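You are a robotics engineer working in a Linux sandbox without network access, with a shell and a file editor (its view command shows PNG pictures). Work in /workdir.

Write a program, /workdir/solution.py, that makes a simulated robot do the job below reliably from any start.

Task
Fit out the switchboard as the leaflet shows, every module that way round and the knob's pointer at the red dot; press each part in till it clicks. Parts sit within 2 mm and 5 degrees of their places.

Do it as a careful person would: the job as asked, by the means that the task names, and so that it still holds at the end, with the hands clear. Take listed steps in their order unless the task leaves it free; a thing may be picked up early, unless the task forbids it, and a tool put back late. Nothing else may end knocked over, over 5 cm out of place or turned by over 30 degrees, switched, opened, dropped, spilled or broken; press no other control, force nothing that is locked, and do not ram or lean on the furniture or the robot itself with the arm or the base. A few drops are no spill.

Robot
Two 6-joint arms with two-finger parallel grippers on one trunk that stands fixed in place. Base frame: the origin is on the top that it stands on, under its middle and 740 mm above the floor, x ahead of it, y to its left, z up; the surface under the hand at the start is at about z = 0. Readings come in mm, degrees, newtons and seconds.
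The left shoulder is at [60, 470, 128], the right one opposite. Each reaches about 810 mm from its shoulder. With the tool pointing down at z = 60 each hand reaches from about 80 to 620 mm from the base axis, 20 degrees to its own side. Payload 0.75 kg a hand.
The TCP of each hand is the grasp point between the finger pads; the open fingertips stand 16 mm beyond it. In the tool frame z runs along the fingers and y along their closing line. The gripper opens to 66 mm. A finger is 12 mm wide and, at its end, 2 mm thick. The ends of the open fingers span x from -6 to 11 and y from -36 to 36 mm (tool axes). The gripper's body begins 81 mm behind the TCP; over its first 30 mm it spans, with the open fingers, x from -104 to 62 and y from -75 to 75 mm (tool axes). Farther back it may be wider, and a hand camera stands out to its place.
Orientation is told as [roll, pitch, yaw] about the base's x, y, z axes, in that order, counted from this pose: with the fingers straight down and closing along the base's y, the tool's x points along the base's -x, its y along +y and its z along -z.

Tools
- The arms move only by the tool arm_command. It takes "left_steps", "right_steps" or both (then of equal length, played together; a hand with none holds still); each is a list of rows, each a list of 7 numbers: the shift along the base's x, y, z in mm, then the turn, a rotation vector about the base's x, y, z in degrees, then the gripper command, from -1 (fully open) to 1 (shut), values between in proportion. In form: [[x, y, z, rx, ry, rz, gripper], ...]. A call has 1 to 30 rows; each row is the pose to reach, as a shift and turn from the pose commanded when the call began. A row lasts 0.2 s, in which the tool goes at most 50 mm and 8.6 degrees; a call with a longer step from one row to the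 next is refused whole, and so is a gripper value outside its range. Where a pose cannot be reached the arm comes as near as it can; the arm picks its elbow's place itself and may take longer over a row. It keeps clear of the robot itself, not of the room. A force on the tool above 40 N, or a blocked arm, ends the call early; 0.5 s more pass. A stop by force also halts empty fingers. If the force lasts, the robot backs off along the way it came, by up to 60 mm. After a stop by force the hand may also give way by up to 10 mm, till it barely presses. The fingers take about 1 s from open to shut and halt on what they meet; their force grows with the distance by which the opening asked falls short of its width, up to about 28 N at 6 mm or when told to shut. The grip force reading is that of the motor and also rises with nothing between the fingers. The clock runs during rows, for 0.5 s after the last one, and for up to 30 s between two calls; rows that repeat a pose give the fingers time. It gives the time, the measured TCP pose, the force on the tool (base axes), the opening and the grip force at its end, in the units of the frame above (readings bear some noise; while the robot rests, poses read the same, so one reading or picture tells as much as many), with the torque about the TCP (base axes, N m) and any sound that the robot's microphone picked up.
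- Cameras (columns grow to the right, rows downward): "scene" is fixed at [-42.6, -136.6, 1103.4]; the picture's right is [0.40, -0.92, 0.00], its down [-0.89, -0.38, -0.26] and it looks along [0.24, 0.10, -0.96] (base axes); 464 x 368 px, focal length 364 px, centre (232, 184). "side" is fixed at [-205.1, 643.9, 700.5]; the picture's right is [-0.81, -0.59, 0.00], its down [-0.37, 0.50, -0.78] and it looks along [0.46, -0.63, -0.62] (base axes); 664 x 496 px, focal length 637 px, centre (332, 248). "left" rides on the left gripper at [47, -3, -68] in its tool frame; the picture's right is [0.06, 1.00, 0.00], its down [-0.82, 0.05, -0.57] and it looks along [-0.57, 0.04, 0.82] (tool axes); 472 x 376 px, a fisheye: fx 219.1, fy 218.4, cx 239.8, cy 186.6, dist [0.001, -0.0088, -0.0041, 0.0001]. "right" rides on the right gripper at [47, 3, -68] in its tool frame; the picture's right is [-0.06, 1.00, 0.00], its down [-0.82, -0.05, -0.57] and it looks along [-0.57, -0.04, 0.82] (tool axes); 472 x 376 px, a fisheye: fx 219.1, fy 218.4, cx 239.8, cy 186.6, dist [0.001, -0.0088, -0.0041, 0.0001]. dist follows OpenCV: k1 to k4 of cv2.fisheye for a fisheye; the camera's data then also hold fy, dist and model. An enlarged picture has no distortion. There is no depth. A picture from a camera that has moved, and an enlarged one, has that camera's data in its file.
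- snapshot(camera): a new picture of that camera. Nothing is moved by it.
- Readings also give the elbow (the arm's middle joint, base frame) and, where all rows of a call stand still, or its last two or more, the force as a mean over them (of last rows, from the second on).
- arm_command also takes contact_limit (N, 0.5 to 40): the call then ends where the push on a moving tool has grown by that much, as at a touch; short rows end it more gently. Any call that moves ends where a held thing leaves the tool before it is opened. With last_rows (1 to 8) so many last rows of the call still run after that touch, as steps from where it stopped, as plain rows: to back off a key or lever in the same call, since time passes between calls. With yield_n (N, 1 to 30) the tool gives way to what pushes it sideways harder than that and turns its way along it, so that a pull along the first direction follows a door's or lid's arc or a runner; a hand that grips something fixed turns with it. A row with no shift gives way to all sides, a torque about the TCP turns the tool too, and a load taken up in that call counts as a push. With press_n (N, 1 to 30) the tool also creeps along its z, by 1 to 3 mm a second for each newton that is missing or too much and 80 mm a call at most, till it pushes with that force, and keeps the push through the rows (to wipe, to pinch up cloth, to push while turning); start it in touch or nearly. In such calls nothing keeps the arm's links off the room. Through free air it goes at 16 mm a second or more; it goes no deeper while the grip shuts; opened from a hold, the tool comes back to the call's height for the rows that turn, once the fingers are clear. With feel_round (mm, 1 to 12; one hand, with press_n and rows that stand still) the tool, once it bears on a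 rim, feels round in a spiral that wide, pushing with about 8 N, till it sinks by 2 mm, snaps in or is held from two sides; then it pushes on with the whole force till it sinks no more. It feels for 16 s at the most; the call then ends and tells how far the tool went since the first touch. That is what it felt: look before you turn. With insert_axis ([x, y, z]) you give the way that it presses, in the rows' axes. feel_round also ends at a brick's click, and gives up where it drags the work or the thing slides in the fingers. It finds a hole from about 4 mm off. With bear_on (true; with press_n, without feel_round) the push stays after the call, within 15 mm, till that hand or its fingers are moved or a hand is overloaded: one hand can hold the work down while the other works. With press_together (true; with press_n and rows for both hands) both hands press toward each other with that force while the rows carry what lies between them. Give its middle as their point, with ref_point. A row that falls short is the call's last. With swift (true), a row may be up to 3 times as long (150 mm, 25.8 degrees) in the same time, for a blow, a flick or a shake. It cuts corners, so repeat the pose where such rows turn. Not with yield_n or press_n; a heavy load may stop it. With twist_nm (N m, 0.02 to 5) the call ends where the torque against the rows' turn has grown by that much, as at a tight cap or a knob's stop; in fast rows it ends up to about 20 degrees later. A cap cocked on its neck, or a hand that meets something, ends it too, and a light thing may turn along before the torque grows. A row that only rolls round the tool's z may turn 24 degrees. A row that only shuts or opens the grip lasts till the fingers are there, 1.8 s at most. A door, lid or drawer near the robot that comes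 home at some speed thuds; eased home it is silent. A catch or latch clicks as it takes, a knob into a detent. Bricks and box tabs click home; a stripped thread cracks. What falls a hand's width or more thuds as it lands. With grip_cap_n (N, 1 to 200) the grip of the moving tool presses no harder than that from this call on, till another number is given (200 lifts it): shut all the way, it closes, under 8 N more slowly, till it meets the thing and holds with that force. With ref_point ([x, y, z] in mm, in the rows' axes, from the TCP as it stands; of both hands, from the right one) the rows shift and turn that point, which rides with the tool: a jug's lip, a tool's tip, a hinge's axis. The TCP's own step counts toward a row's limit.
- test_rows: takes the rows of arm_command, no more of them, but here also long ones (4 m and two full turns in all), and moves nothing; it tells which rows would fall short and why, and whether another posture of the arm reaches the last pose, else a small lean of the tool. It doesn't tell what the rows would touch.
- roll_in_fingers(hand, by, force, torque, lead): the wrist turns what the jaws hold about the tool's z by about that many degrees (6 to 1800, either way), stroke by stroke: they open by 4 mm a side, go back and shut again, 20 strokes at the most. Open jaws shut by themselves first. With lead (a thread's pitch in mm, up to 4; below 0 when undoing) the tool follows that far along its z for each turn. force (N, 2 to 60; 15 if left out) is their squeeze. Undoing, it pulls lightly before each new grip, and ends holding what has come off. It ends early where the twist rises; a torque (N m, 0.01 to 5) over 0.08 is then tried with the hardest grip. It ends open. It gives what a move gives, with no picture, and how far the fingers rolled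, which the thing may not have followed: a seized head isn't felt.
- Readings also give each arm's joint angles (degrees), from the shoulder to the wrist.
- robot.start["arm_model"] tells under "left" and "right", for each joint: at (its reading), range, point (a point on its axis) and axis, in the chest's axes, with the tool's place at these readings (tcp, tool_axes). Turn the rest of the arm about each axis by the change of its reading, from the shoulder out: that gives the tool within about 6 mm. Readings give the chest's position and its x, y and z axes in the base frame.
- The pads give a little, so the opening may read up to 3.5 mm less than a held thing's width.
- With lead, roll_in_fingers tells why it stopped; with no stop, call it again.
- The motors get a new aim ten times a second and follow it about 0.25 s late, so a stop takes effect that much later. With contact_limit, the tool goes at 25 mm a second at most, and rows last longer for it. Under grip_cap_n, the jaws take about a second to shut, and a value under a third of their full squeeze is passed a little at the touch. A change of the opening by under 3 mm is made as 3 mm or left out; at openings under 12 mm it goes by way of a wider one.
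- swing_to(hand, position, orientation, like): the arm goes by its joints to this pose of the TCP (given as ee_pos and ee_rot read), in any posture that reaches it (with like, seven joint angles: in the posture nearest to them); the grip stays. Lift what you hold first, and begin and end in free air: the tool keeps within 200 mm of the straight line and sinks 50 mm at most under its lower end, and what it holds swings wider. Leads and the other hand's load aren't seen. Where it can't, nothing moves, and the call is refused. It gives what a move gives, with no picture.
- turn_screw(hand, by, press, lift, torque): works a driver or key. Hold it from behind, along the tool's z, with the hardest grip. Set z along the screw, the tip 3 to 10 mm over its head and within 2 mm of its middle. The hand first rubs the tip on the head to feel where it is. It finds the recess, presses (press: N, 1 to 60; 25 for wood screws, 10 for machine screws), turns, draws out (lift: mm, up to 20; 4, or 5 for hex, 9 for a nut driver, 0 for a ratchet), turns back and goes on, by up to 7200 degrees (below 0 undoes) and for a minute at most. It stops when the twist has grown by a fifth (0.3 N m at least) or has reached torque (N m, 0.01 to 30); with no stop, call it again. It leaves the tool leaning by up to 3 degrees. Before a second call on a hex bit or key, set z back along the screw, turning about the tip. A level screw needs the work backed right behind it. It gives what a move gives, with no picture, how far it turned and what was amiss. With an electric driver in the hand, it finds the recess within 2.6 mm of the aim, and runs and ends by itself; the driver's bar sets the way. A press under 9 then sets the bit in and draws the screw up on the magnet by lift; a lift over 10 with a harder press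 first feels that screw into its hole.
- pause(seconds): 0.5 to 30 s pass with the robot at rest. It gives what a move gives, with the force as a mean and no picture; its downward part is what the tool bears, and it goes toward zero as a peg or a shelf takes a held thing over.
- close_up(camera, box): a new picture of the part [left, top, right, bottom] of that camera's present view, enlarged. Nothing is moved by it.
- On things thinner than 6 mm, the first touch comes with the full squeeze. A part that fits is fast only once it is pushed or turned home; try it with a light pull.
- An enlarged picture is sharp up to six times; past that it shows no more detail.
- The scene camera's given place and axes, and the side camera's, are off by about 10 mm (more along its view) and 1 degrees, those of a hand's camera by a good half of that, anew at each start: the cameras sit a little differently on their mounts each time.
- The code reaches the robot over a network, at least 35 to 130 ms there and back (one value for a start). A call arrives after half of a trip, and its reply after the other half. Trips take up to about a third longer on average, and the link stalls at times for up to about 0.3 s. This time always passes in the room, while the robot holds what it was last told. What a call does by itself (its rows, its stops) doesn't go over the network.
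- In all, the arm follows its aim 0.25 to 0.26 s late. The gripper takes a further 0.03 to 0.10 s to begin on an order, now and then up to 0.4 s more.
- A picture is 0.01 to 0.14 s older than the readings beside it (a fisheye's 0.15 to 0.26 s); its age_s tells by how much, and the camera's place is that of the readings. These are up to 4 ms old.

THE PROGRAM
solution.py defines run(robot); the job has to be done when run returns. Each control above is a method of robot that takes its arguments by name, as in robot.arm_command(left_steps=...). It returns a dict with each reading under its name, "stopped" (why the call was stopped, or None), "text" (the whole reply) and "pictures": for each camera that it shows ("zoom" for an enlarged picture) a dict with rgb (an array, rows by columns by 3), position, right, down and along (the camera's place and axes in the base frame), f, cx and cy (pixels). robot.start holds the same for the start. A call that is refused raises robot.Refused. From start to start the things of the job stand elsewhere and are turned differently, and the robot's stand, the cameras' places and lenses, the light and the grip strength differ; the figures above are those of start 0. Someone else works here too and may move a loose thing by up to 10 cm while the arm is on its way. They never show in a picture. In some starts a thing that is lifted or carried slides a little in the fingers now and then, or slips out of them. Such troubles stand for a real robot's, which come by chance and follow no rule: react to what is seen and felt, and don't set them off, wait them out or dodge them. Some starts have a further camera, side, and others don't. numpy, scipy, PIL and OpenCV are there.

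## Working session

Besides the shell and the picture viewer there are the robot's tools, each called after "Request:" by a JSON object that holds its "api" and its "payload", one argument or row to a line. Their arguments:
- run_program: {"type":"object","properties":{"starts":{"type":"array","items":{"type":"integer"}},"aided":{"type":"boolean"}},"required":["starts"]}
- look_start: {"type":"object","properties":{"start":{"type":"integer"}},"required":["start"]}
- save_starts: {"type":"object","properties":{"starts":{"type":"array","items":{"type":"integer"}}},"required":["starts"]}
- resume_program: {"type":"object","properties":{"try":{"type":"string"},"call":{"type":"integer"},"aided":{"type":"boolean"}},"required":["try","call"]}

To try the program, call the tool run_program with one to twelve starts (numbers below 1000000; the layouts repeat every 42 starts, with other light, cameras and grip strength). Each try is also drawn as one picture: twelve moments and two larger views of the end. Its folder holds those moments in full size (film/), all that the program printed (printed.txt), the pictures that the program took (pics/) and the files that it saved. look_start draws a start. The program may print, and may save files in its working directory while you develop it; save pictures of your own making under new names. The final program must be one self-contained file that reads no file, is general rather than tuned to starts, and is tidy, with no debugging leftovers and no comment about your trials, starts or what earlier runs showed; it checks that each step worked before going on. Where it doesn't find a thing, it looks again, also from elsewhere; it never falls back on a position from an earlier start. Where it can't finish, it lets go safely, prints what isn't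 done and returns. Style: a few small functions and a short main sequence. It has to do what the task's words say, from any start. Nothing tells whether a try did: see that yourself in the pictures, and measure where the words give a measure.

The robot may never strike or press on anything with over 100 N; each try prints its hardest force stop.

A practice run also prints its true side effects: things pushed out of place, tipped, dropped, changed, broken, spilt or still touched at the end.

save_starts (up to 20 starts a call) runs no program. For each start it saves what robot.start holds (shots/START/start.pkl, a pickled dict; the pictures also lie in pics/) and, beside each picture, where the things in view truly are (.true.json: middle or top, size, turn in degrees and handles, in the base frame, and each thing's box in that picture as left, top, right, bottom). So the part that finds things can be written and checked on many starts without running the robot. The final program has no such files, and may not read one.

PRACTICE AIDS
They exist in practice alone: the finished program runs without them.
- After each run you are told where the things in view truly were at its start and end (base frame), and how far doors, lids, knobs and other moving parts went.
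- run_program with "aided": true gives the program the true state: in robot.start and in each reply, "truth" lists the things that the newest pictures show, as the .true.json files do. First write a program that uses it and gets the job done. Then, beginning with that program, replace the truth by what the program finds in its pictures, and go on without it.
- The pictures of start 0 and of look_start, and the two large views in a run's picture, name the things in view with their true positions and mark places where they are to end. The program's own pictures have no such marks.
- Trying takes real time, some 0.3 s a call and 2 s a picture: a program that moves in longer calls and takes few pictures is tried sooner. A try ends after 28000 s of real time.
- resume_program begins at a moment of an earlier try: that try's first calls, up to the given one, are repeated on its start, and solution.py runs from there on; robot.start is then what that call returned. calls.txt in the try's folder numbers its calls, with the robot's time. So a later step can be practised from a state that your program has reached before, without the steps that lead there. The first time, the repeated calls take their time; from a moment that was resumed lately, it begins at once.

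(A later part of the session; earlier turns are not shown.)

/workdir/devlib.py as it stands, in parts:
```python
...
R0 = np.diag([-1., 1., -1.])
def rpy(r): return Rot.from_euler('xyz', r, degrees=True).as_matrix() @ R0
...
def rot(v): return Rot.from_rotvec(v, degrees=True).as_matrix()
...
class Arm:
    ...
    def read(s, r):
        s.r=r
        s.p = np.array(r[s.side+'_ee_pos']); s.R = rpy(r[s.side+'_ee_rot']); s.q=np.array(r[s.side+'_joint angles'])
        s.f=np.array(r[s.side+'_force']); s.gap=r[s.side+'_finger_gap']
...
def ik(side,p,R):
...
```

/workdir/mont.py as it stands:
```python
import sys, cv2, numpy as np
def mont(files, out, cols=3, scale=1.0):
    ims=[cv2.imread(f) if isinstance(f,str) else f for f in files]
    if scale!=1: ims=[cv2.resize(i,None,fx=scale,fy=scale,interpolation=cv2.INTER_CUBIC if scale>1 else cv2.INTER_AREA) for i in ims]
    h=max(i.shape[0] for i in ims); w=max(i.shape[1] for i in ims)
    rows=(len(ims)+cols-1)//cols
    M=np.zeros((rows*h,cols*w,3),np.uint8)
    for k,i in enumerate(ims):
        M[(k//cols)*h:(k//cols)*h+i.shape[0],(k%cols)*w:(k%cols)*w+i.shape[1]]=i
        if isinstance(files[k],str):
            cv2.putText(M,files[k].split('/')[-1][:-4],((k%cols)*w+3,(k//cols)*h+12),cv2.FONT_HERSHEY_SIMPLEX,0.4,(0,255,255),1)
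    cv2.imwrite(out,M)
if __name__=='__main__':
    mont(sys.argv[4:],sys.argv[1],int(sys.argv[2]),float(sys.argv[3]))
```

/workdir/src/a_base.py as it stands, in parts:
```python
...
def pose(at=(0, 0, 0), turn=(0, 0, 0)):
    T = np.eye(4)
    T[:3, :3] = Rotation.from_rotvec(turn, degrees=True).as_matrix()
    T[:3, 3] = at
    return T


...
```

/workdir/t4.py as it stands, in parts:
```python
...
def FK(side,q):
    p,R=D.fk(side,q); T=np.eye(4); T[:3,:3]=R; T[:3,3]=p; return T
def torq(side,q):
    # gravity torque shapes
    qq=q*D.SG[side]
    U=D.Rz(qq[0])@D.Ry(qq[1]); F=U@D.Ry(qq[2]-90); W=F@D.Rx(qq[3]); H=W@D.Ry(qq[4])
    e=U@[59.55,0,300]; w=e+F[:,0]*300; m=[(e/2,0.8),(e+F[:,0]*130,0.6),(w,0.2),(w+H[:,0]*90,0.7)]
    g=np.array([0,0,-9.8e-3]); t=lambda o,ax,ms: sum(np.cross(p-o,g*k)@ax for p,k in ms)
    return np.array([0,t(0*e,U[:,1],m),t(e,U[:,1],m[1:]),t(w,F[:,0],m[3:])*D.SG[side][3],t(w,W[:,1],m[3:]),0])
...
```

Request:
{"api": "run_program", "payload": {
  "starts": [23,2],
  "aided": true
}}

```text
start 23: the program ran to its end; ended at 190 s after 89 calls; force stops 0; side effects: none; picture: runs/010_start23/film.png
truly, at the start (base frame, mm): switch box middle [304.0, 57.0, 20.0], turned -80.0 degrees; light switch module middle [219.0, -175.0, 10.0], turned -160.0 degrees; light switch module middle [328.0, 244.0, 10.0], turned 45.0 degrees; light switch module middle [31.0, 212.0, 10.0], turned 138.0 degrees; bell push module middle [367.0, -272.0, 10.0], turned -3.0 degrees; light switch module middle [140.0, 135.0, 10.0], turned -106.0 degrees; light switch module middle [175.0, -287.0, 10.0], turned 93.0 degrees; fan regulator module middle [342.0, 326.0, 20.0], turned -110.0 degrees; fuse module middle [107.0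, -28.0, 15.0], turned -102.0 degrees; power switch module middle [175.0, 324.0, 10.0], turned 90.0 degrees; socket module middle [316.0, -160.0, 15.0], turned -178.0 degrees; power switch module middle [48.0, -144.0, 10.0], turned -113.0 degrees; socket module middle [200.0, 242.0, 15.0], turned 142.0 degrees; regulator knob middle [351.0, -373.0, 9.0], turned -53.0 degrees; cover frame middle [453.0, 346.0, 12.0], turned -96.0 degrees; cover frame middle [447.0, -249.0, 12.0], turned -81.0 degrees
truly, at the end (base frame, mm): switch box middle [304.0, 57.0, 20.0], turned -80.0 degrees; light switch module middle [219.0, -175.0, 10.0], turned -160.0 degrees; light switch module middle [328.0, 244.0, 10.0], turned 45.0 degrees; light switch module middle [31.0, 212.0, 10.0], turned 138.0 degrees; bell push module middle [367.0, -272.0, 10.0], turned -3.0 degrees; light switch module middle [140.0, 135.0, 10.0], turned -106.0 degrees; light switch module middle [175.0, -287.0, 10.0], turned 93.0 degrees; fan regulator module middle [342.0, 326.0, 20.0], turned -110.0 degrees; fuse module middle [107.0, -28.0, 15.0], turned -102.0 degrees; power switch module middle [175.0, 324.0, 10.0], turned 90.0 degrees; socket module middle [316.0, -160.0, 15.0], turned -178.0 degrees; power switch module middle [48.0, -144.0, 10.0], turned -113.0 degrees; socket module middle [200.0, 242.0, 15.0], turned 142.0 degrees; regulator knob middle [351.0, -373.0, 9.0], turned -53.0 degrees; cover frame middle [453.0, 346.0, 12.0], turned -96.0 degrees; cover frame middle [447.0, -249.0, 12.0], turned -81.0 degrees
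3  1.55 -0.41  1.23  2.25 -0.65] [-3.77 -1.39 -7.36] [ 1.9  0.8 -2.8]
sag+ 0.0 [-1.05 -0.23 -1.29  0.63  2.23 -0.84] [ 0.43 -4.49  9.14] [0.6 0.5 3.4]
sag- 0.0 [-0.16 -0.58 -0.13 -0.11  1.33  0.3 ] [-3.73 -2.46  3.79] [ 0.   0.  -4.6]
sag+ 0.0 [-0.15 -1.85 -0.77 -0.33  0.78  0.3 ] [-0.43 -1.96 10.59] [1.3 0.8 3.8]
sag- 0.0 [-0.18 -0.33  0.42  0.17  0.76 -0.54] [-4.39 -2.38 -1.53] [ 0.2  0.6 -5.7]
sag+ 0.0 [-0.2  -1.71 -0.32 -0.13  0.69 -0.41] [-0.89 -2.18 10.67] [-0.3 -1.1  1.8]
sag- 0.0 [-1.22  0.89 -0.3   1.63  2.94 -1.59] [-7.04 -1.46 -3.38] [-0.2  0.7 -5.1]
sag+ 0.0 [-1.23 -0.77 -1.19  1.06  2.5  -1.32] [-0.24 -3.06 10.62] [ 1.2 -0.4  2.3]
sag- 0.0 [-1.21  0.18 -0.76  2.2   2.42 -2.58] [-4.52 -3.47  0.79] [ 0.3  0.6 -4.2]
sag+ 0.0 [-1.58 -0.96 -1.75  2.21  2.38 -3.2 ] [-0.02 -1.77 11.39] [2.3 0.7 3.5]
sag- 0.0 [-0.75  1.54 -1.1   1.36  3.   -1.2 ] [-3.78 -2.77 -4.19] [ 0.5  0.6 -3.6]
sag+ 0.0 [-0.77 -0.06 -1.88  0.96  2.82 -1.06] [ 0.12 -1.97  9.71] [0.8 0.  3.4]
sag- 0.0 [-0.91  1.39 -0.52  1.02  2.8  -0.03] [-3.94 -1.62 -3.21] [-0.8  0.2 -4.5]
sag+ 0.0 [-1.13 -0.39 -1.32  0.72  2.52 -0.29] [-0.24 -3.32 10.59] [ 0.8 -0.2  2.8]
sag- 0.0 [-0.36 -0.3  -0.18  0.3   1.29 -0.1 ] [-3.12 -2.43  1.31] [ 0.5  0.6 -4.4]
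sag+ 0.0 [-0.63 -1.59 -0.94 -0.    0.77 -0.28] [ 0.68 -2.63 11.71] [ 0.6 -0.3  3.4]
sag- 0.0 [ 0.39 -0.59 -0.07 -0.32  1.4   0.55] [-4.36 -1.75  3.86] [ 0.5 -0.2 -4.3]
sag+ 0.0 [ 0.06 -1.74 -0.96 -0.49  1.04  0.15] [ 0.44 -1.45 10.86] [1.7 0.1 2.8]
sag- 0.0 [-0.58 -0.01  0.16  0.77  0.68 -1.09] [-2.71 -2.21 -1.91] [ 0.   1.8 -4.2]
sag+ 0.0 [-0.76 -1.35 -0.72  0.61  0.69 -1.47] [-0.51 -2.91 10.89] [-0.2 -1.6  1.9]
sag- 0.0 [-0.72  1.89 -0.81  1.52  1.41 -1.25] [ -2.4   -2.25 -14.16] [10.5  3.2 -0.3]
sag+ 0.0 [-0.81 -0.47 -0.23  1.36  0.98 -1.18] [-2.   -3.55  4.94] [-10.1  -2.1  -1.2]
sag- 0.0 [-0.77  1.26 -0.58  0.89  3.2  -0.61] [-6.41 -3.4  -2.61] [-0.3  0.2 -5.7]
sag+ 0.0 [-0.95 -0.67 -1.08  0.92  2.24 -0.75] [ 0.49 -2.   10.49] [ 0.6 -0.3  3. ]
sag- 0.0 [-2.47  0.03 -0.78  1.25  3.82 -2.12] [-6.14 -1.5   4.94] [ 0.1  0.8 -5. ]
sag+ 0.0 [-2.36 -0.81 -1.78  0.62  3.49 -1.67] [-0.24 -3.7  11.84] [ 1.1 -0.6  3.4]
sag- 0.0 [-0.39  1.71  0.22  1.5   0.51 -0.59] [ -1.35   0.83 -19.78] [-2.1 -0.8 -6.4]
sag+ 0.0 [-0.72 -0.31  0.46  1.28 -0.07 -0.79] [-0.95 -3.17 -0.88] [-4.6 -1.8 -1.6]
sag- 0.0 [-0.96  1.13 -0.62  1.73  2.99 -1.33] [-4.85 -3.04 -5.47] [ 0.6  0.7 -4.9]
sag+ 0.0 [-1.14 -0.36 -1.43  1.45  2.47 -1.65] [-0.25 -2.94  9.43] [ 0.1 -0.5  1.8]

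start 2: the program ran to its end; ended at 192 s after 89 calls; force stops 0; side effects: none; picture: runs/010_start2/film.png
truly, at the start (base frame, mm): switch box middle [335.0, 14.0, 20.0], turned -91.0 degrees; light switch module middle [282.0, -194.0, 10.0], turned -77.0 degrees; light switch module middle [398.0, 191.0, 10.0], turned 95.0 degrees; light switch module middle [198.0, 383.0, 10.0], turned -131.0 degrees; bell push module middle [346.0, -284.0, 10.0], turned -86.0 degrees; light switch module middle [236.0, 202.0, 10.0], turned -137.0 degrees; light switch module middle [233.0, -280.0, 10.0], turned 66.0 degrees; fan regulator module middle [290.0, 304.0, 20.0], turned 174.0 degrees; fuse module middle [170.0, -10.0, 15.0], turned -110.0 degrees; power switch module middle [359.0, 415.0, 10.0], turned -128.0 degrees; socket module middle [362.0, -156.0, 15.0], turned 178.0 degrees; power switch module middle [100.0, -87.0, 10.0], turned -50.0 degrees; socket module middle [320.0, 237.0, 15.0], turned 12.0 degrees; regulator knob middle [173.0, -390.0, 9.0], turned 28.0 degrees; cover frame middle [442.0, 347.0, 12.0], turned -95.0 degrees; cover frame middle [440.0, -240.0, 12.0], turned -90.0 degrees
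truly, at the end (base frame, mm): switch box middle [335.0, 14.0, 20.0], turned -91.0 degrees; light switch module middle [282.0, -194.0, 10.0], turned -77.0 degrees; light switch module middle [398.0, 191.0, 10.0], turned 95.0 degrees; light switch module middle [198.0, 383.0, 10.0], turned -131.0 degrees; bell push module middle [346.0, -284.0, 10.0], turned -86.0 degrees; light switch module middle [236.0, 202.0, 10.0], turned -137.0 degrees; light switch module middle [233.0, -280.0, 10.0], turned 66.0 degrees; fan regulator module middle [290.0, 304.0, 20.0], turned 174.0 degrees; fuse module middle [170.0, -10.0, 15.0], turned -110.0 degrees; power switch module middle [359.0, 415.0, 10.0], turned -128.0 degrees; socket module middle [362.0, -156.0, 15.0], turned 178.0 degrees; power switch module middle [100.0, -87.0, 10.0], turned -50.0 degrees; socket module middle [320.0, 237.0, 15.0], turned 12.0 degrees; regulator knob middle [173.0, -390.0, 9.0], turned 28.0 degrees; cover frame middle [442.0, 347.0, 12.0], turned -95.0 degrees; cover frame middle [440.0, -240.0, 12.0], turned -90.0 degrees
   1.68 -0.59  1.08  2.52 -0.06] [-4.27 -0.09 -7.56] [-1.2 -0.3 -4.3]
sag+ 0.0 [-0.85 -0.29 -1.26  0.84  1.85 -0.53] [ 1.23 -2.59  9.74] [ 2.1 -1.1  4.4]
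sag- 0.0 [ 0.26 -0.15 -0.24 -0.33  1.33  0.76] [-3.43 -1.56  2.59] [ 0.1  0.9 -4.2]
sag+ 0.0 [-0.14 -1.55 -1.07 -0.48  0.86  0.21] [ 0.97 -1.96 10.79] [ 1.2 -0.3  3.7]
sag- 0.0 [ 0.2  -0.27  0.37 -0.3   0.77  0.03] [-3.99 -1.48 -1.23] [ 1.7  1.6 -3.1]
sag+ 0.0 [-0.1  -1.59 -0.25 -0.09  0.53 -0.67] [-0.79 -1.38  9.77] [-1.8 -1.5  0. ]
sag- 0.0 [-0.83  1.1  -0.7   1.26  3.01 -1.05] [-5.64 -0.16 -2.88] [-0.2 -0.2 -5.2]
sag+ 0.0 [-0.99 -0.82 -1.08  1.36  2.08 -1.38] [ 0.36 -0.96 10.72] [ 1.2 -0.6  3.9]
sag- 0.0 [-1.56  0.31 -0.94  2.58  2.69 -3.1 ] [-4.42 -3.97  0.89] [-1.   0.6 -5.1]
sag+ 0.0 [-1.57 -0.91 -1.85  1.99  2.34 -3.22] [ 0.88 -1.77 11.89] [ 1.8 -0.4  2.8]
sag- 0.0 [-0.59  1.55 -1.02  1.45  3.09 -0.96] [-5.08 -2.07 -4.69] [-0.3  0.2 -4.1]
sag+ 0.0 [-0.9  -0.13 -2.16  1.16  2.86 -1.24] [ 1.12 -1.47 11.61] [1.1 0.5 2. ]
sag- 0.0 [-0.49  1.48 -0.63  0.79  2.52 -0.03] [-3.54  0.08 -3.61] [ 0.   0.4 -5.1]
sag+ 0.0 [-1.12 -0.31 -1.32  0.71  2.07 -0.76] [ 1.36 -3.22 10.09] [1.1 0.  3.3]
sag- 0.0 [-0.31 -0.3  -0.18  0.44  1.24 -0.48] [-3.32 -1.73  1.41] [ 0.5  1.6 -4.8]
sag+ 0.0 [-0.43 -1.55 -1.12 -0.02  0.73 -0.61] [ 0.98 -1.53 12.71] [0.7 0.3 2.6]
sag- 0.0 [ 0.39 -0.37 -0.32 -0.41  1.54  0.36] [-3.46 -1.65  4.26] [-0.4  1.  -4.6]
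sag+ 0.0 [ 0.03 -1.83 -1.02 -0.46  0.81  0.04] [ 1.34 -1.05 11.16] [ 0.6 -0.4  3.2]
sag- 0.0 [-0.02  0.06  0.27  0.42  0.97 -0.39] [-4.41 -0.91 -2.91] [ 0.5  0.8 -4. ]
sag+ 0.0 [-0.69 -1.49 -0.46  0.61  0.1  -1.31] [-0.01 -2.11 10.59] [ 1.7 -1.   3.8]
sag- 0.0 [-0.28  1.85 -0.37  1.26  1.32 -0.58] [ -4.4    0.55 -16.06] [-3.7 -0.6 -4.2]
sag+ 0.0 [-0.65  0.16 -0.63  1.41  0.97 -1.13] [-1.   -1.65  1.14] [-9.3 -2.7 -2.1]
sag- 0.0 [-0.58  1.14 -0.25  0.91  2.48 -0.46] [-6.31 -2.4  -3.71] [ 0.1  0.6 -4. ]
sag+ 0.0 [-0.86 -0.76 -1.03  0.97  1.99 -0.81] [ 0.69 -1.2  10.69] [1.4 0.2 3.4]
sag- 0.0 [-1.8   0.32 -0.9   0.89  3.69 -1.53] [-5.94 -0.7   4.34] [ 0.1  0.9 -5.1]
sag+ 0.0 [-1.77 -0.78 -1.56  0.79  2.99 -1.55] [-0.04 -1.6  10.84] [ 0.6 -1.   3.2]
sag- 0.0 [-0.15  1.67 -0.78  1.15  0.79 -0.96] [  0.05   2.43 -13.58] [-7.2 -1.9 -6. ]
sag+ 0.0 [-0.6  -0.32 -0.71  1.03  0.35 -1.12] [ 0.35 -2.47  5.82] [ 1.9 -0.3  2. ]
sag- 0.0 [-0.64  1.   -0.6   1.58  2.67 -0.83] [-4.95 -1.34 -4.57] [ 1.1  1.1 -3.2]
sag+ 0.0 [-1.12 -0.47 -1.38  1.66  2.23 -1.97] [-0.15 -2.14 10.13] [-0.1  0.   1.7]
```

```bash
cd /workdir; head -29 runs/010_start23/printed.txt; cat > t7.py <<'EOF'
from dv import *
import devlib as D
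from scipy.optimize import least_squares
exec(open('t4.py').read().split('for (s,side)')[0].split("out=pickle")[1].split('\n',1)[1])
for s in (23,2):
    L=pickle.load(open(f'runs/010_start{s}/log.pkl','rb')); st=pickle.load(open(f'shots/{s}/start.pkl','rb'))
    L=[e for e in L if e['tag'].startswith('sag')]
    for e in L:
        e['tq']=torq('right',e['qm']); e['sg']=1 if e['tag']=='sag+' else -1; e['T']=FK('right',e['q'])
    def res(x):
        r=[]
        for e in L:
            T=pose(x[:3])@e['T']@pose(turn=x[3:6]); u=D.ik('right',T[:3,3],T[:3,:3])
            r.append(u+x[6:12]*e['tq']-e['sg']*(x[12:18]+x[18:24]*np.abs(e['tq']))-e['qm'])
        return np.r_[np.concatenate(r),x/100]
    f=least_squares(res,np.zeros(24)); x=f.x
    print(s,'rms',f.fun[:-24].reshape(-1,6).std(0),'\ncmd0',x[:6],'\nsag',x[6:12],'\nfric',x[12:18],'\nload',x[18:24])
    p0=np.array(st['right_ee_pos']); R0=D.rpy(st['right_ee_rot']); q=D.ik('right',p0,R0); print('tq0',torq('right',q),'start',p0,st['right_ee_rot'],'u0-q0',D.ik('right',p0+x[:3],R0@D.rot(x[3:6]))-q)
    print('tq range',np.min([e['tq'] for e in L],0),np.max([e['tq'] for e in L],0))
EOF
python3 t7.py
```

```text
 0.0 [-0.41  0.81  0.    1.05  0.42 -0.56] [-0.96 -0.98 -6.59] [7.  9.8 1.7]
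big -4.0 [-0.43 -1.08  1.11  1.28  0.26 -0.8 ] [-4.26 -4.32  2.69] [-6.7 -7.8 -1.6]
big 0.0 [-0.53 -1.33  0.37  0.73 -0.02 -0.96] [ 0.9 -1.9  8.8] [1.1 0.9 3.4]
big 4.0 [-0.52 -1.31  0.54  0.69 -0.24 -0.71] [ 1.1  -1.43  7.68] [1.9 1.9 2.3]
big 0.0 [-0.41  0.96  1.11  1.41  0.49 -0.54] [ -6.   -5.7 -12.9] [-1.  -0.8 -4. ]
big -4.0 [-0.41  1.2   0.54  1.31  0.78 -0.76] [ -4.16  -3.82 -12.91] [ 0.2  0.2 -4.7]
big 0.0 [-0.51 -1.18  0.25  0.65  0.07 -0.91] [ 1.1 -1.8  8.2] [1.3 2.3 2.5]
big 4.0 [-0.71 -1.69  0.87  0.83 -0.02 -0.94] [ 0.7  -3.73  9.18] [ 0.2 -0.4  2. ]
big 0.0 [-0.26  0.44  1.5   0.95  0.51 -0.36] [ -6.7  -7.3 -10.8] [-1.1 -1.  -5.1]
big -4.0 [-0.47  0.94  0.8   1.43  0.85 -0.76] [ -4.96  -5.02 -12.21] [-0.6  0.1 -4.3]
big 0.0 [-0.43 -1.26  0.12  0.62  0.18 -0.62] [ 0.8 -1.2  9.5] [1.5 1.2 2.5]
d1 0.0 [-0.56 -0.68  1.    1.19  0.14 -1.02] [-2.6 -4.4  0.5] [-0.6  0.9  0. ]
d1 0.3 [-0.39 -0.6   0.86  1.    0.21 -0.78] [-2.93 -3.64  0.56] [-0.6 -1.  -0.9]
d1 0.0 [-0.53 -0.33  0.98  0.96  0.17 -0.82] [-2.3 -4.9 -2.2] [ 0.6  1.6 -1.2]
d1 -0.3 [-0.41 -0.15  0.83  1.2   0.32 -0.58] [-3.67 -3.74 -2.87] [-1.3 -1.1 -2.4]
d1 0.0 [-0.38 -0.44  1.25  0.98  0.09 -0.68] [-4.  -5.  -2.7] [ 0.9  1.6 -1. ]
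d1 0.3 [-0.47 -0.62  1.01  1.    0.07 -0.85] [-2.63 -4.24 -0.04] [2.5 1.6 0.1]
d2 0.0 [-0.44 -0.29  0.87  1.08  0.3  -0.77] [-3.2 -4.2 -2. ] [-0.7 -0.1 -1.8]
d2 0.3 [-0.49 -0.27  0.73  1.07  0.29 -0.6 ] [-2.43 -3.84 -1.44] [ 2.8  2.6 -0.1]
d2 0.0 [-0.46 -0.6   1.17  1.01  0.03 -0.67] [-3.1 -4.7 -1. ] [1.4 1.2 0.2]
d2 -0.3 [-0.48 -0.24  0.5   1.18  0.63 -0.74] [-2.77 -3.64 -0.57] [ 0.2  0.  -0.2]
d2 0.0 [-0.35 -0.04  0.88  0.98  0.07 -0.84] [-3.2 -3.5 -4. ] [ 2.5  2.9 -0.2]
d2 0.3 [-0.55 -0.24  0.59  1.19  0.48 -0.89] [-2.33 -3.84 -0.94] [-1.4 -1.6 -1.3]
one 0.0 [-0.56 -1.42  0.43  0.88  0.18 -1.03] [ 0.1 -2.5  9.2] [1.9 1.5 2.7]
one 0.3 [-0.71 -1.18  0.38  1.08  0.33 -1.21] [ 0.27 -3.04  7.56] [-0.6 -2.1  1.5]
one 0.0 [-0.72 -1.56  0.83  1.06 -0.22 -1.24] [ 0.3 -3.3  8.3] [-0.1  0.4  2.7]
one -0.3 [-0.73 -1.39  0.82  0.99 -0.22 -1.24] [ 0.53 -3.54  7.03] [ 1.2 -0.1  2.8]
one 0.0 [-0.53 -1.32  0.35  0.9   0.25 -0.59] [-0.1 -2.2  8.8] [ 0.5 -0.1  2.3]
one 0.3 [-0.59 -1.22  0.12  0.83  0.48 -1.22] [ 0.67 -2.34  9.16] [ 0.2 -0.5  1.9]
23 rms [0.1  0.13 0.25 0.12 0.17 0.19] 
cmd0 [-1.12 -1.81 10.98 -1.24 -0.74  0.03] 
sag [0.   0.22 0.1  0.72 0.34 0.  ] 
fric [0.08 0.42 1.17 0.11 0.17 0.07] 
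load [ 0.    0.09 -0.25  0.24  0.07  0.  ]
tq0 [ 0.    7.16  3.15 -0.   -0.01  0.  ] start [287.9 -35.9 258.1] [-0.8, 0.5, 0.0] u0-q0 [ 0.05 -1.11 -0.3  -0.09 -0.02  0.05]
tq range [ 0.    0.97  2.99 -0.3  -0.21  0.  ] [0.   7.91 3.57 0.18 0.18 0.  ]
2 rms [0.12 0.14 0.19 0.14 0.15 0.21] 
cmd0 [-0.01 -0.91 10.57 -1.13 -0.76 -0.04] 
sag [-0.    0.18  0.15  0.63  0.38  0.  ] 
fric [0.15 0.55 0.85 0.06 0.27 0.21] 
load [-0.    0.06 -0.15 -0.04 -0.15  0.  ]
tq0 [ 0.    7.2   3.31 -0.   -0.01  0.  ] start [348.5 -64.6 221.6] [-0.7, 0.5, 0.0] u0-q0 [-0.08 -0.93 -0.49  0.04  0.06 -0.1 ]
tq range [ 0.    0.97  2.99 -0.3  -0.22  0.  ] [0.   7.91 3.57 0.19 0.18 0.  ]
```

```bash
cd /workdir; ls; ls src runs; wc -l src/* *.py
```

```text
cal.pkl
calib.pkl
devlib.py
dv.py
exp1.py
exp2.py
exp3.py
mont.py
pics
rect.py
runs
shots
solution.py
src
start0
t1.py
t2.py
t3.py
t4.py
t5.py
t6.py
t6b.py
t7.py
v
runs:
002_start1
005_start0
006_start0
007_start21
007_start24
007_start8
008_start21
008_start24
008_start8
009_start23
010_start2
010_start23

src:
a_base.py
b_shape.py
c_models.py
d_view.py
   59 src/a_base.py
   75 src/b_shape.py
   57 src/c_models.py
  149 src/d_view.py
   63 devlib.py
   66 dv.py
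   26 exp1.py
   45 exp2.py
   31 exp3.py
   14 mont.py
   23 rect.py
   94 solution.py
   13 t1.py
   24 t2.py
   25 t3.py
   28 t4.py
    7 t5.py
   34 t6.py
   13 t6b.py
   19 t7.py
  865 total
```

```bash
cd /workdir; cat src/a_base.py src/b_shape.py src/c_models.py
```

```text
import cv2
import numpy as np
from scipy.spatial import ConvexHull
from scipy.spatial.transform import Rotation

# ---------------------------------------------------------------- poses (4 x 4, mm and degrees)

X, Y, Z = np.eye(3)


def pose(at=(0, 0, 0), turn=(0, 0, 0)):
    T = np.eye(4)
    T[:3, :3] = Rotation.from_rotvec(turn, degrees=True).as_matrix()
    T[:3, 3] = at
    return T


def turned(axis, degrees):
    return pose(turn=np.multiply(axis, degrees))


def inv(T):
    return np.linalg.inv(T)


def carry(T, points):
    return np.asarray(points) @ T[:3, :3].T + T[:3, 3]


def unit(v):
    return v / (np.linalg.norm(v, axis=-1, keepdims=True) + 1e-12)


def step(A, B):
    """Shift and turn, both in the outer axes, that bring pose A to pose B."""
    turn = Rotation.from_matrix(B[:3, :3] @ A[:3, :3].T).as_rotvec(degrees=True)
    return np.r_[B[:3, 3] - A[:3, 3], turn]


def stepped(T, d):
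    """Pose T after the shift and turn d."""
    return pose(T[:3, 3] + d[:3], d[3:6]) @ pose(-T[:3, 3]) @ T


def apart(A, B):
    """Distance and angle between two poses."""
    d = step(A, B)
    return np.linalg.norm(d[:3]), np.linalg.norm(d[3:])


def heading(v):
    return np.degrees(np.arctan2(v[1], v[0]))


def lean(v):
    """Angle of a unit vector from straight up."""
    return np.degrees(np.arccos(np.clip(v[2], -1, 1)))


# ---------------------------------------------------------------- shapes made of convex pieces

TABLE, WHITE, GREY, DARK, BLACK, RED, BLUE, GOLD, WOOD, HOLE = range(10)


class Piece:
    """The hull of some corners, rounded off by `bevel`, of one stuff."""

    def __init__(self, stuff, corners, bevel=0.0, spacing=2.0):
        self.stuff, self.corners = stuff, np.array(corners, float)
        hull = ConvexHull(self.corners)
        self.planes = np.unique(hull.equations.round(6) + 0.0, axis=0) - [0, 0, 0, bevel]
        rims = []
        for i, face in enumerate(hull.simplices):
            for k, j in enumerate(hull.neighbors[i]):
                n1, n2 = hull.equations[i, :3], hull.equations[j, :3]
                a, b = self.corners[np.delete(face, k)]
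                length = np.linalg.norm(b - a)
                if i < j and n1 @ n2 < 0.9999 and length > 0.3:
                    count = int(np.ceil(length / spacing))
                    rims += [np.r_[a + (b - a) * (s + 0.5) / count, unit(b - a), n1, n2, bevel]
                             for s in range(count)]
        self.rims = np.array(rims)


def block(stuff, x, y, z, bevel=0.0, place=np.eye(4), spacing=2.0):
    """A cuboid; each extent is a (low, high) pair or a size about zero."""
    ends = [np.array(e if np.ndim(e) else (-e / 2, e / 2)) + [bevel, -bevel] for e in (x, y, z)]
    corners = [(a, b, c) for a in ends[0] for b in ends[1] for c in ends[2]]
    return Piece(stuff, carry(place, corners), bevel, spacing)


def drum(stuff, x, y, radius, z, sides=12):
    around = np.linspace(0, 2 * np.pi, sides, endpoint=False)
    radius *= 1 + (np.pi / sides) ** 2 / 3
    return Piece(stuff, [(x + radius * np.cos(a), y + radius * np.sin(a), h) for a in around for h in z])


def film(z, layer=1):
    """The z extent of a mark printed on a face at height z."""
    return z, z + 0.02 * layer


class Shape:
    def __init__(self, *pieces):
        self.pieces = pieces
        self.stuffs = np.array([p.stuff for p in pieces])
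        self.planes = np.vstack([p.planes for p in pieces]).astype(np.float32)
        self.firsts = np.cumsum([0] + [len(p.planes) for p in pieces[:-1]])
        self.rims = np.vstack([p.rims for p in pieces])
        self.owners = np.repeat(np.arange(len(pieces)), [len(p.rims) for p in pieces])
        self.corners = np.vstack([p.corners for p in pieces])

    def hit(self, T, eye, rays):
        """For rays from `eye`, the distance to the shape at pose T and the piece that is met."""
        back = inv(T)
        along = self.planes[:, :3] @ (rays @ back[:3, :3].T).T.astype(np.float32)
        above = self.planes @ np.r_[carry(back, eye), 1].astype(np.float32)
        t = -above[:, None] / (along + np.float32(1e-12))
        enter = np.maximum.reduceat(np.where(along < 0, t, 0), self.firsts)
        leave = np.minimum.reduceat(np.where(along < 0, np.inf, t), self.firsts)
        enter[enter >= leave] = np.inf
        return enter.min(0), enter.argmin(0)


def stuff_along(things, eye, rays):
    """Distance and stuff of the nearest of `things`, (shape, pose) pairs, on each ray."""
    depth, stuff = np.full(len(rays), np.inf), np.full(len(rays), TABLE)
    for shape, T in things:
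        t, piece = shape.hit(T, eye, rays)
        nearer = t < depth
        depth[nearer], stuff[nearer] = t[nearer], shape.stuffs[piece[nearer]]
    return depth, stuff


# ---------------------------------------------------------------- the parts

G = dict(bw=4.8, bl=37.3, bh=19.6, cw=0.4, cl=44.6, ch=28.6, cb=0.8, bb=0.5,
         rw=15., rl=38.2, rz=29.1, rt=4.1, ry=0., mw=10.3, ml=4.6, my=14.8,
         s0y=11.46, s0r=4.1, s1x=8.15, s1y=0., s1r=2.25, s2x=9.45, s2y=-10.4, s2r=2.95,
         fw=32., fl=20., fy=-7., fh=2., fdy=14., fdr=4.1,
         rr=17., ra=170., rdr=1.8, rsr=3., rsh=40., rbr=1.,
         kr=12.9, kh=17., kw=2.45, k0=2.2, k1=12.7, kr0=13.,
         FL=206., FW=58.8, FH=8., Fl=182., Fw=47., Fb=0.6,
         BL=240., BW=176., BH=40., GL=192., GW=50., GY=43., bay=38.8, rib=3.2, pitch=22.5, Bb=1.2,
         tx0=-5.05, tx1=5.05, tz=16., tt=1.6, ux0=-17.8, ux1=17.8, uz=-30., uy0=3.25, uy1=13.9)


def module(cap, units, *marks):
    wide = 22.5 * units
    return Shape(block(DARK, wide - G['bw'], G['bl'], (0, G['bh']), G['bb']),
                 block(cap, wide - G['cw'], G['cl'], (G['bh'], G['ch']), G['cb']), *marks)


def switch(cap, mark):
    rocker = pose((0, G['ry'], G['rz']), X * G['rt'])
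    return module(cap, 1, block(cap, G['rw'], G['rl'], (-3, 1), 0.4, rocker),
                  block(mark, G['mw'], (G['my'] - G['ml'] / 2, G['my'] + G['ml'] / 2), film(1), place=rocker, spacing=1))


def build():
    top = film(G['ch'])
    dots = [(G['rr'] * np.cos(a), G['rr'] * np.sin(a)) for a in np.radians(G['ra'] - 45 * np.arange(5))]
    S = dict(
        light=switch(WHITE, RED), power=switch(RED, WHITE), bell=switch(BLUE, WHITE),
        socket=module(WHITE, 2, drum(BLACK, 0, G['s0y'], G['s0r'], top),
                      *[drum(BLACK, s * G[k + 'x'], G[k + 'y'], G[k + 'r'], top) for s in (-1, 1) for k in ('s1', 's2')]),
        fuse=module(BLACK, 2, block(WHITE, G['fw'], (G['fy'] - G['fl'] / 2, G['fy'] + G['fl'] / 2), (G['ch'] - 1, G['ch'] + G['fh']), 0.5),
                    drum(RED, 0, G['fdy'], G['fdr'], top)),
        regulator=module(GREY, 2, drum(RED, *dots[0], G['rdr'], top), *[drum(BLACK, *d, G['rbr'], top, 8) for d in dots[1:]],
                         drum(GREY, 0, 0, G['rsr'], (G['ch'], G['rsh']))),
        knob=Shape(drum(WHITE, 0, 0, G['kr'], (0, G['kh']), 24),
                   block(RED, G['kw'], (G['k0'], G['k1']), film(G['kh']), spacing=0.5)),
        frame=Shape(*[block(GOLD, G['FL'], sorted((s * G['Fw'] / 2, s * G['FW'] / 2)), (0, G['FH']), G['Fb'], spacing=4) for s in (-1, 1)],
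                    *[block(GOLD, sorted((s * G['Fl'] / 2, s * G['FL'] / 2)), G['FW'], (0, G['FH']), G['Fb']) for s in (-1, 1)]))
    pieces = [block(WOOD, G['BL'], G['BW'], (-G['BH'], 0), G['Bb'], spacing=6)]
    for s, widths in ((1, (1, 1, 1, 1, 1, 1, 2)), (-1, (2, 1, 2, 1, 2))):
        row = pose((0, s * G['GY'], 0))
        pieces.append(block(GREY, G['GL'], G['GW'], film(0), place=row, spacing=4))
        x = -4 * G['pitch']
        for w in widths:
            pieces.append(block(HOLE, (x + G['rib'] / 2, x + w * G['pitch'] - G['rib'] / 2), G['bay'], film(0, 2), place=row, spacing=4))
            x += w * G['pitch']
    S['box'] = Shape(*pieces)
    S['finger'] = Shape(Piece(BLACK, [(x, y, G['tz']) for x in (G['tx0'], G['tx1']) for y in (0, G['tt'])] +
                              [(x, y, G['uz']) for x in (G['ux0'], G['ux1']) for y in (G['uy0'], G['uy1'])], spacing=1))
    return S


SHAPES = build()
```

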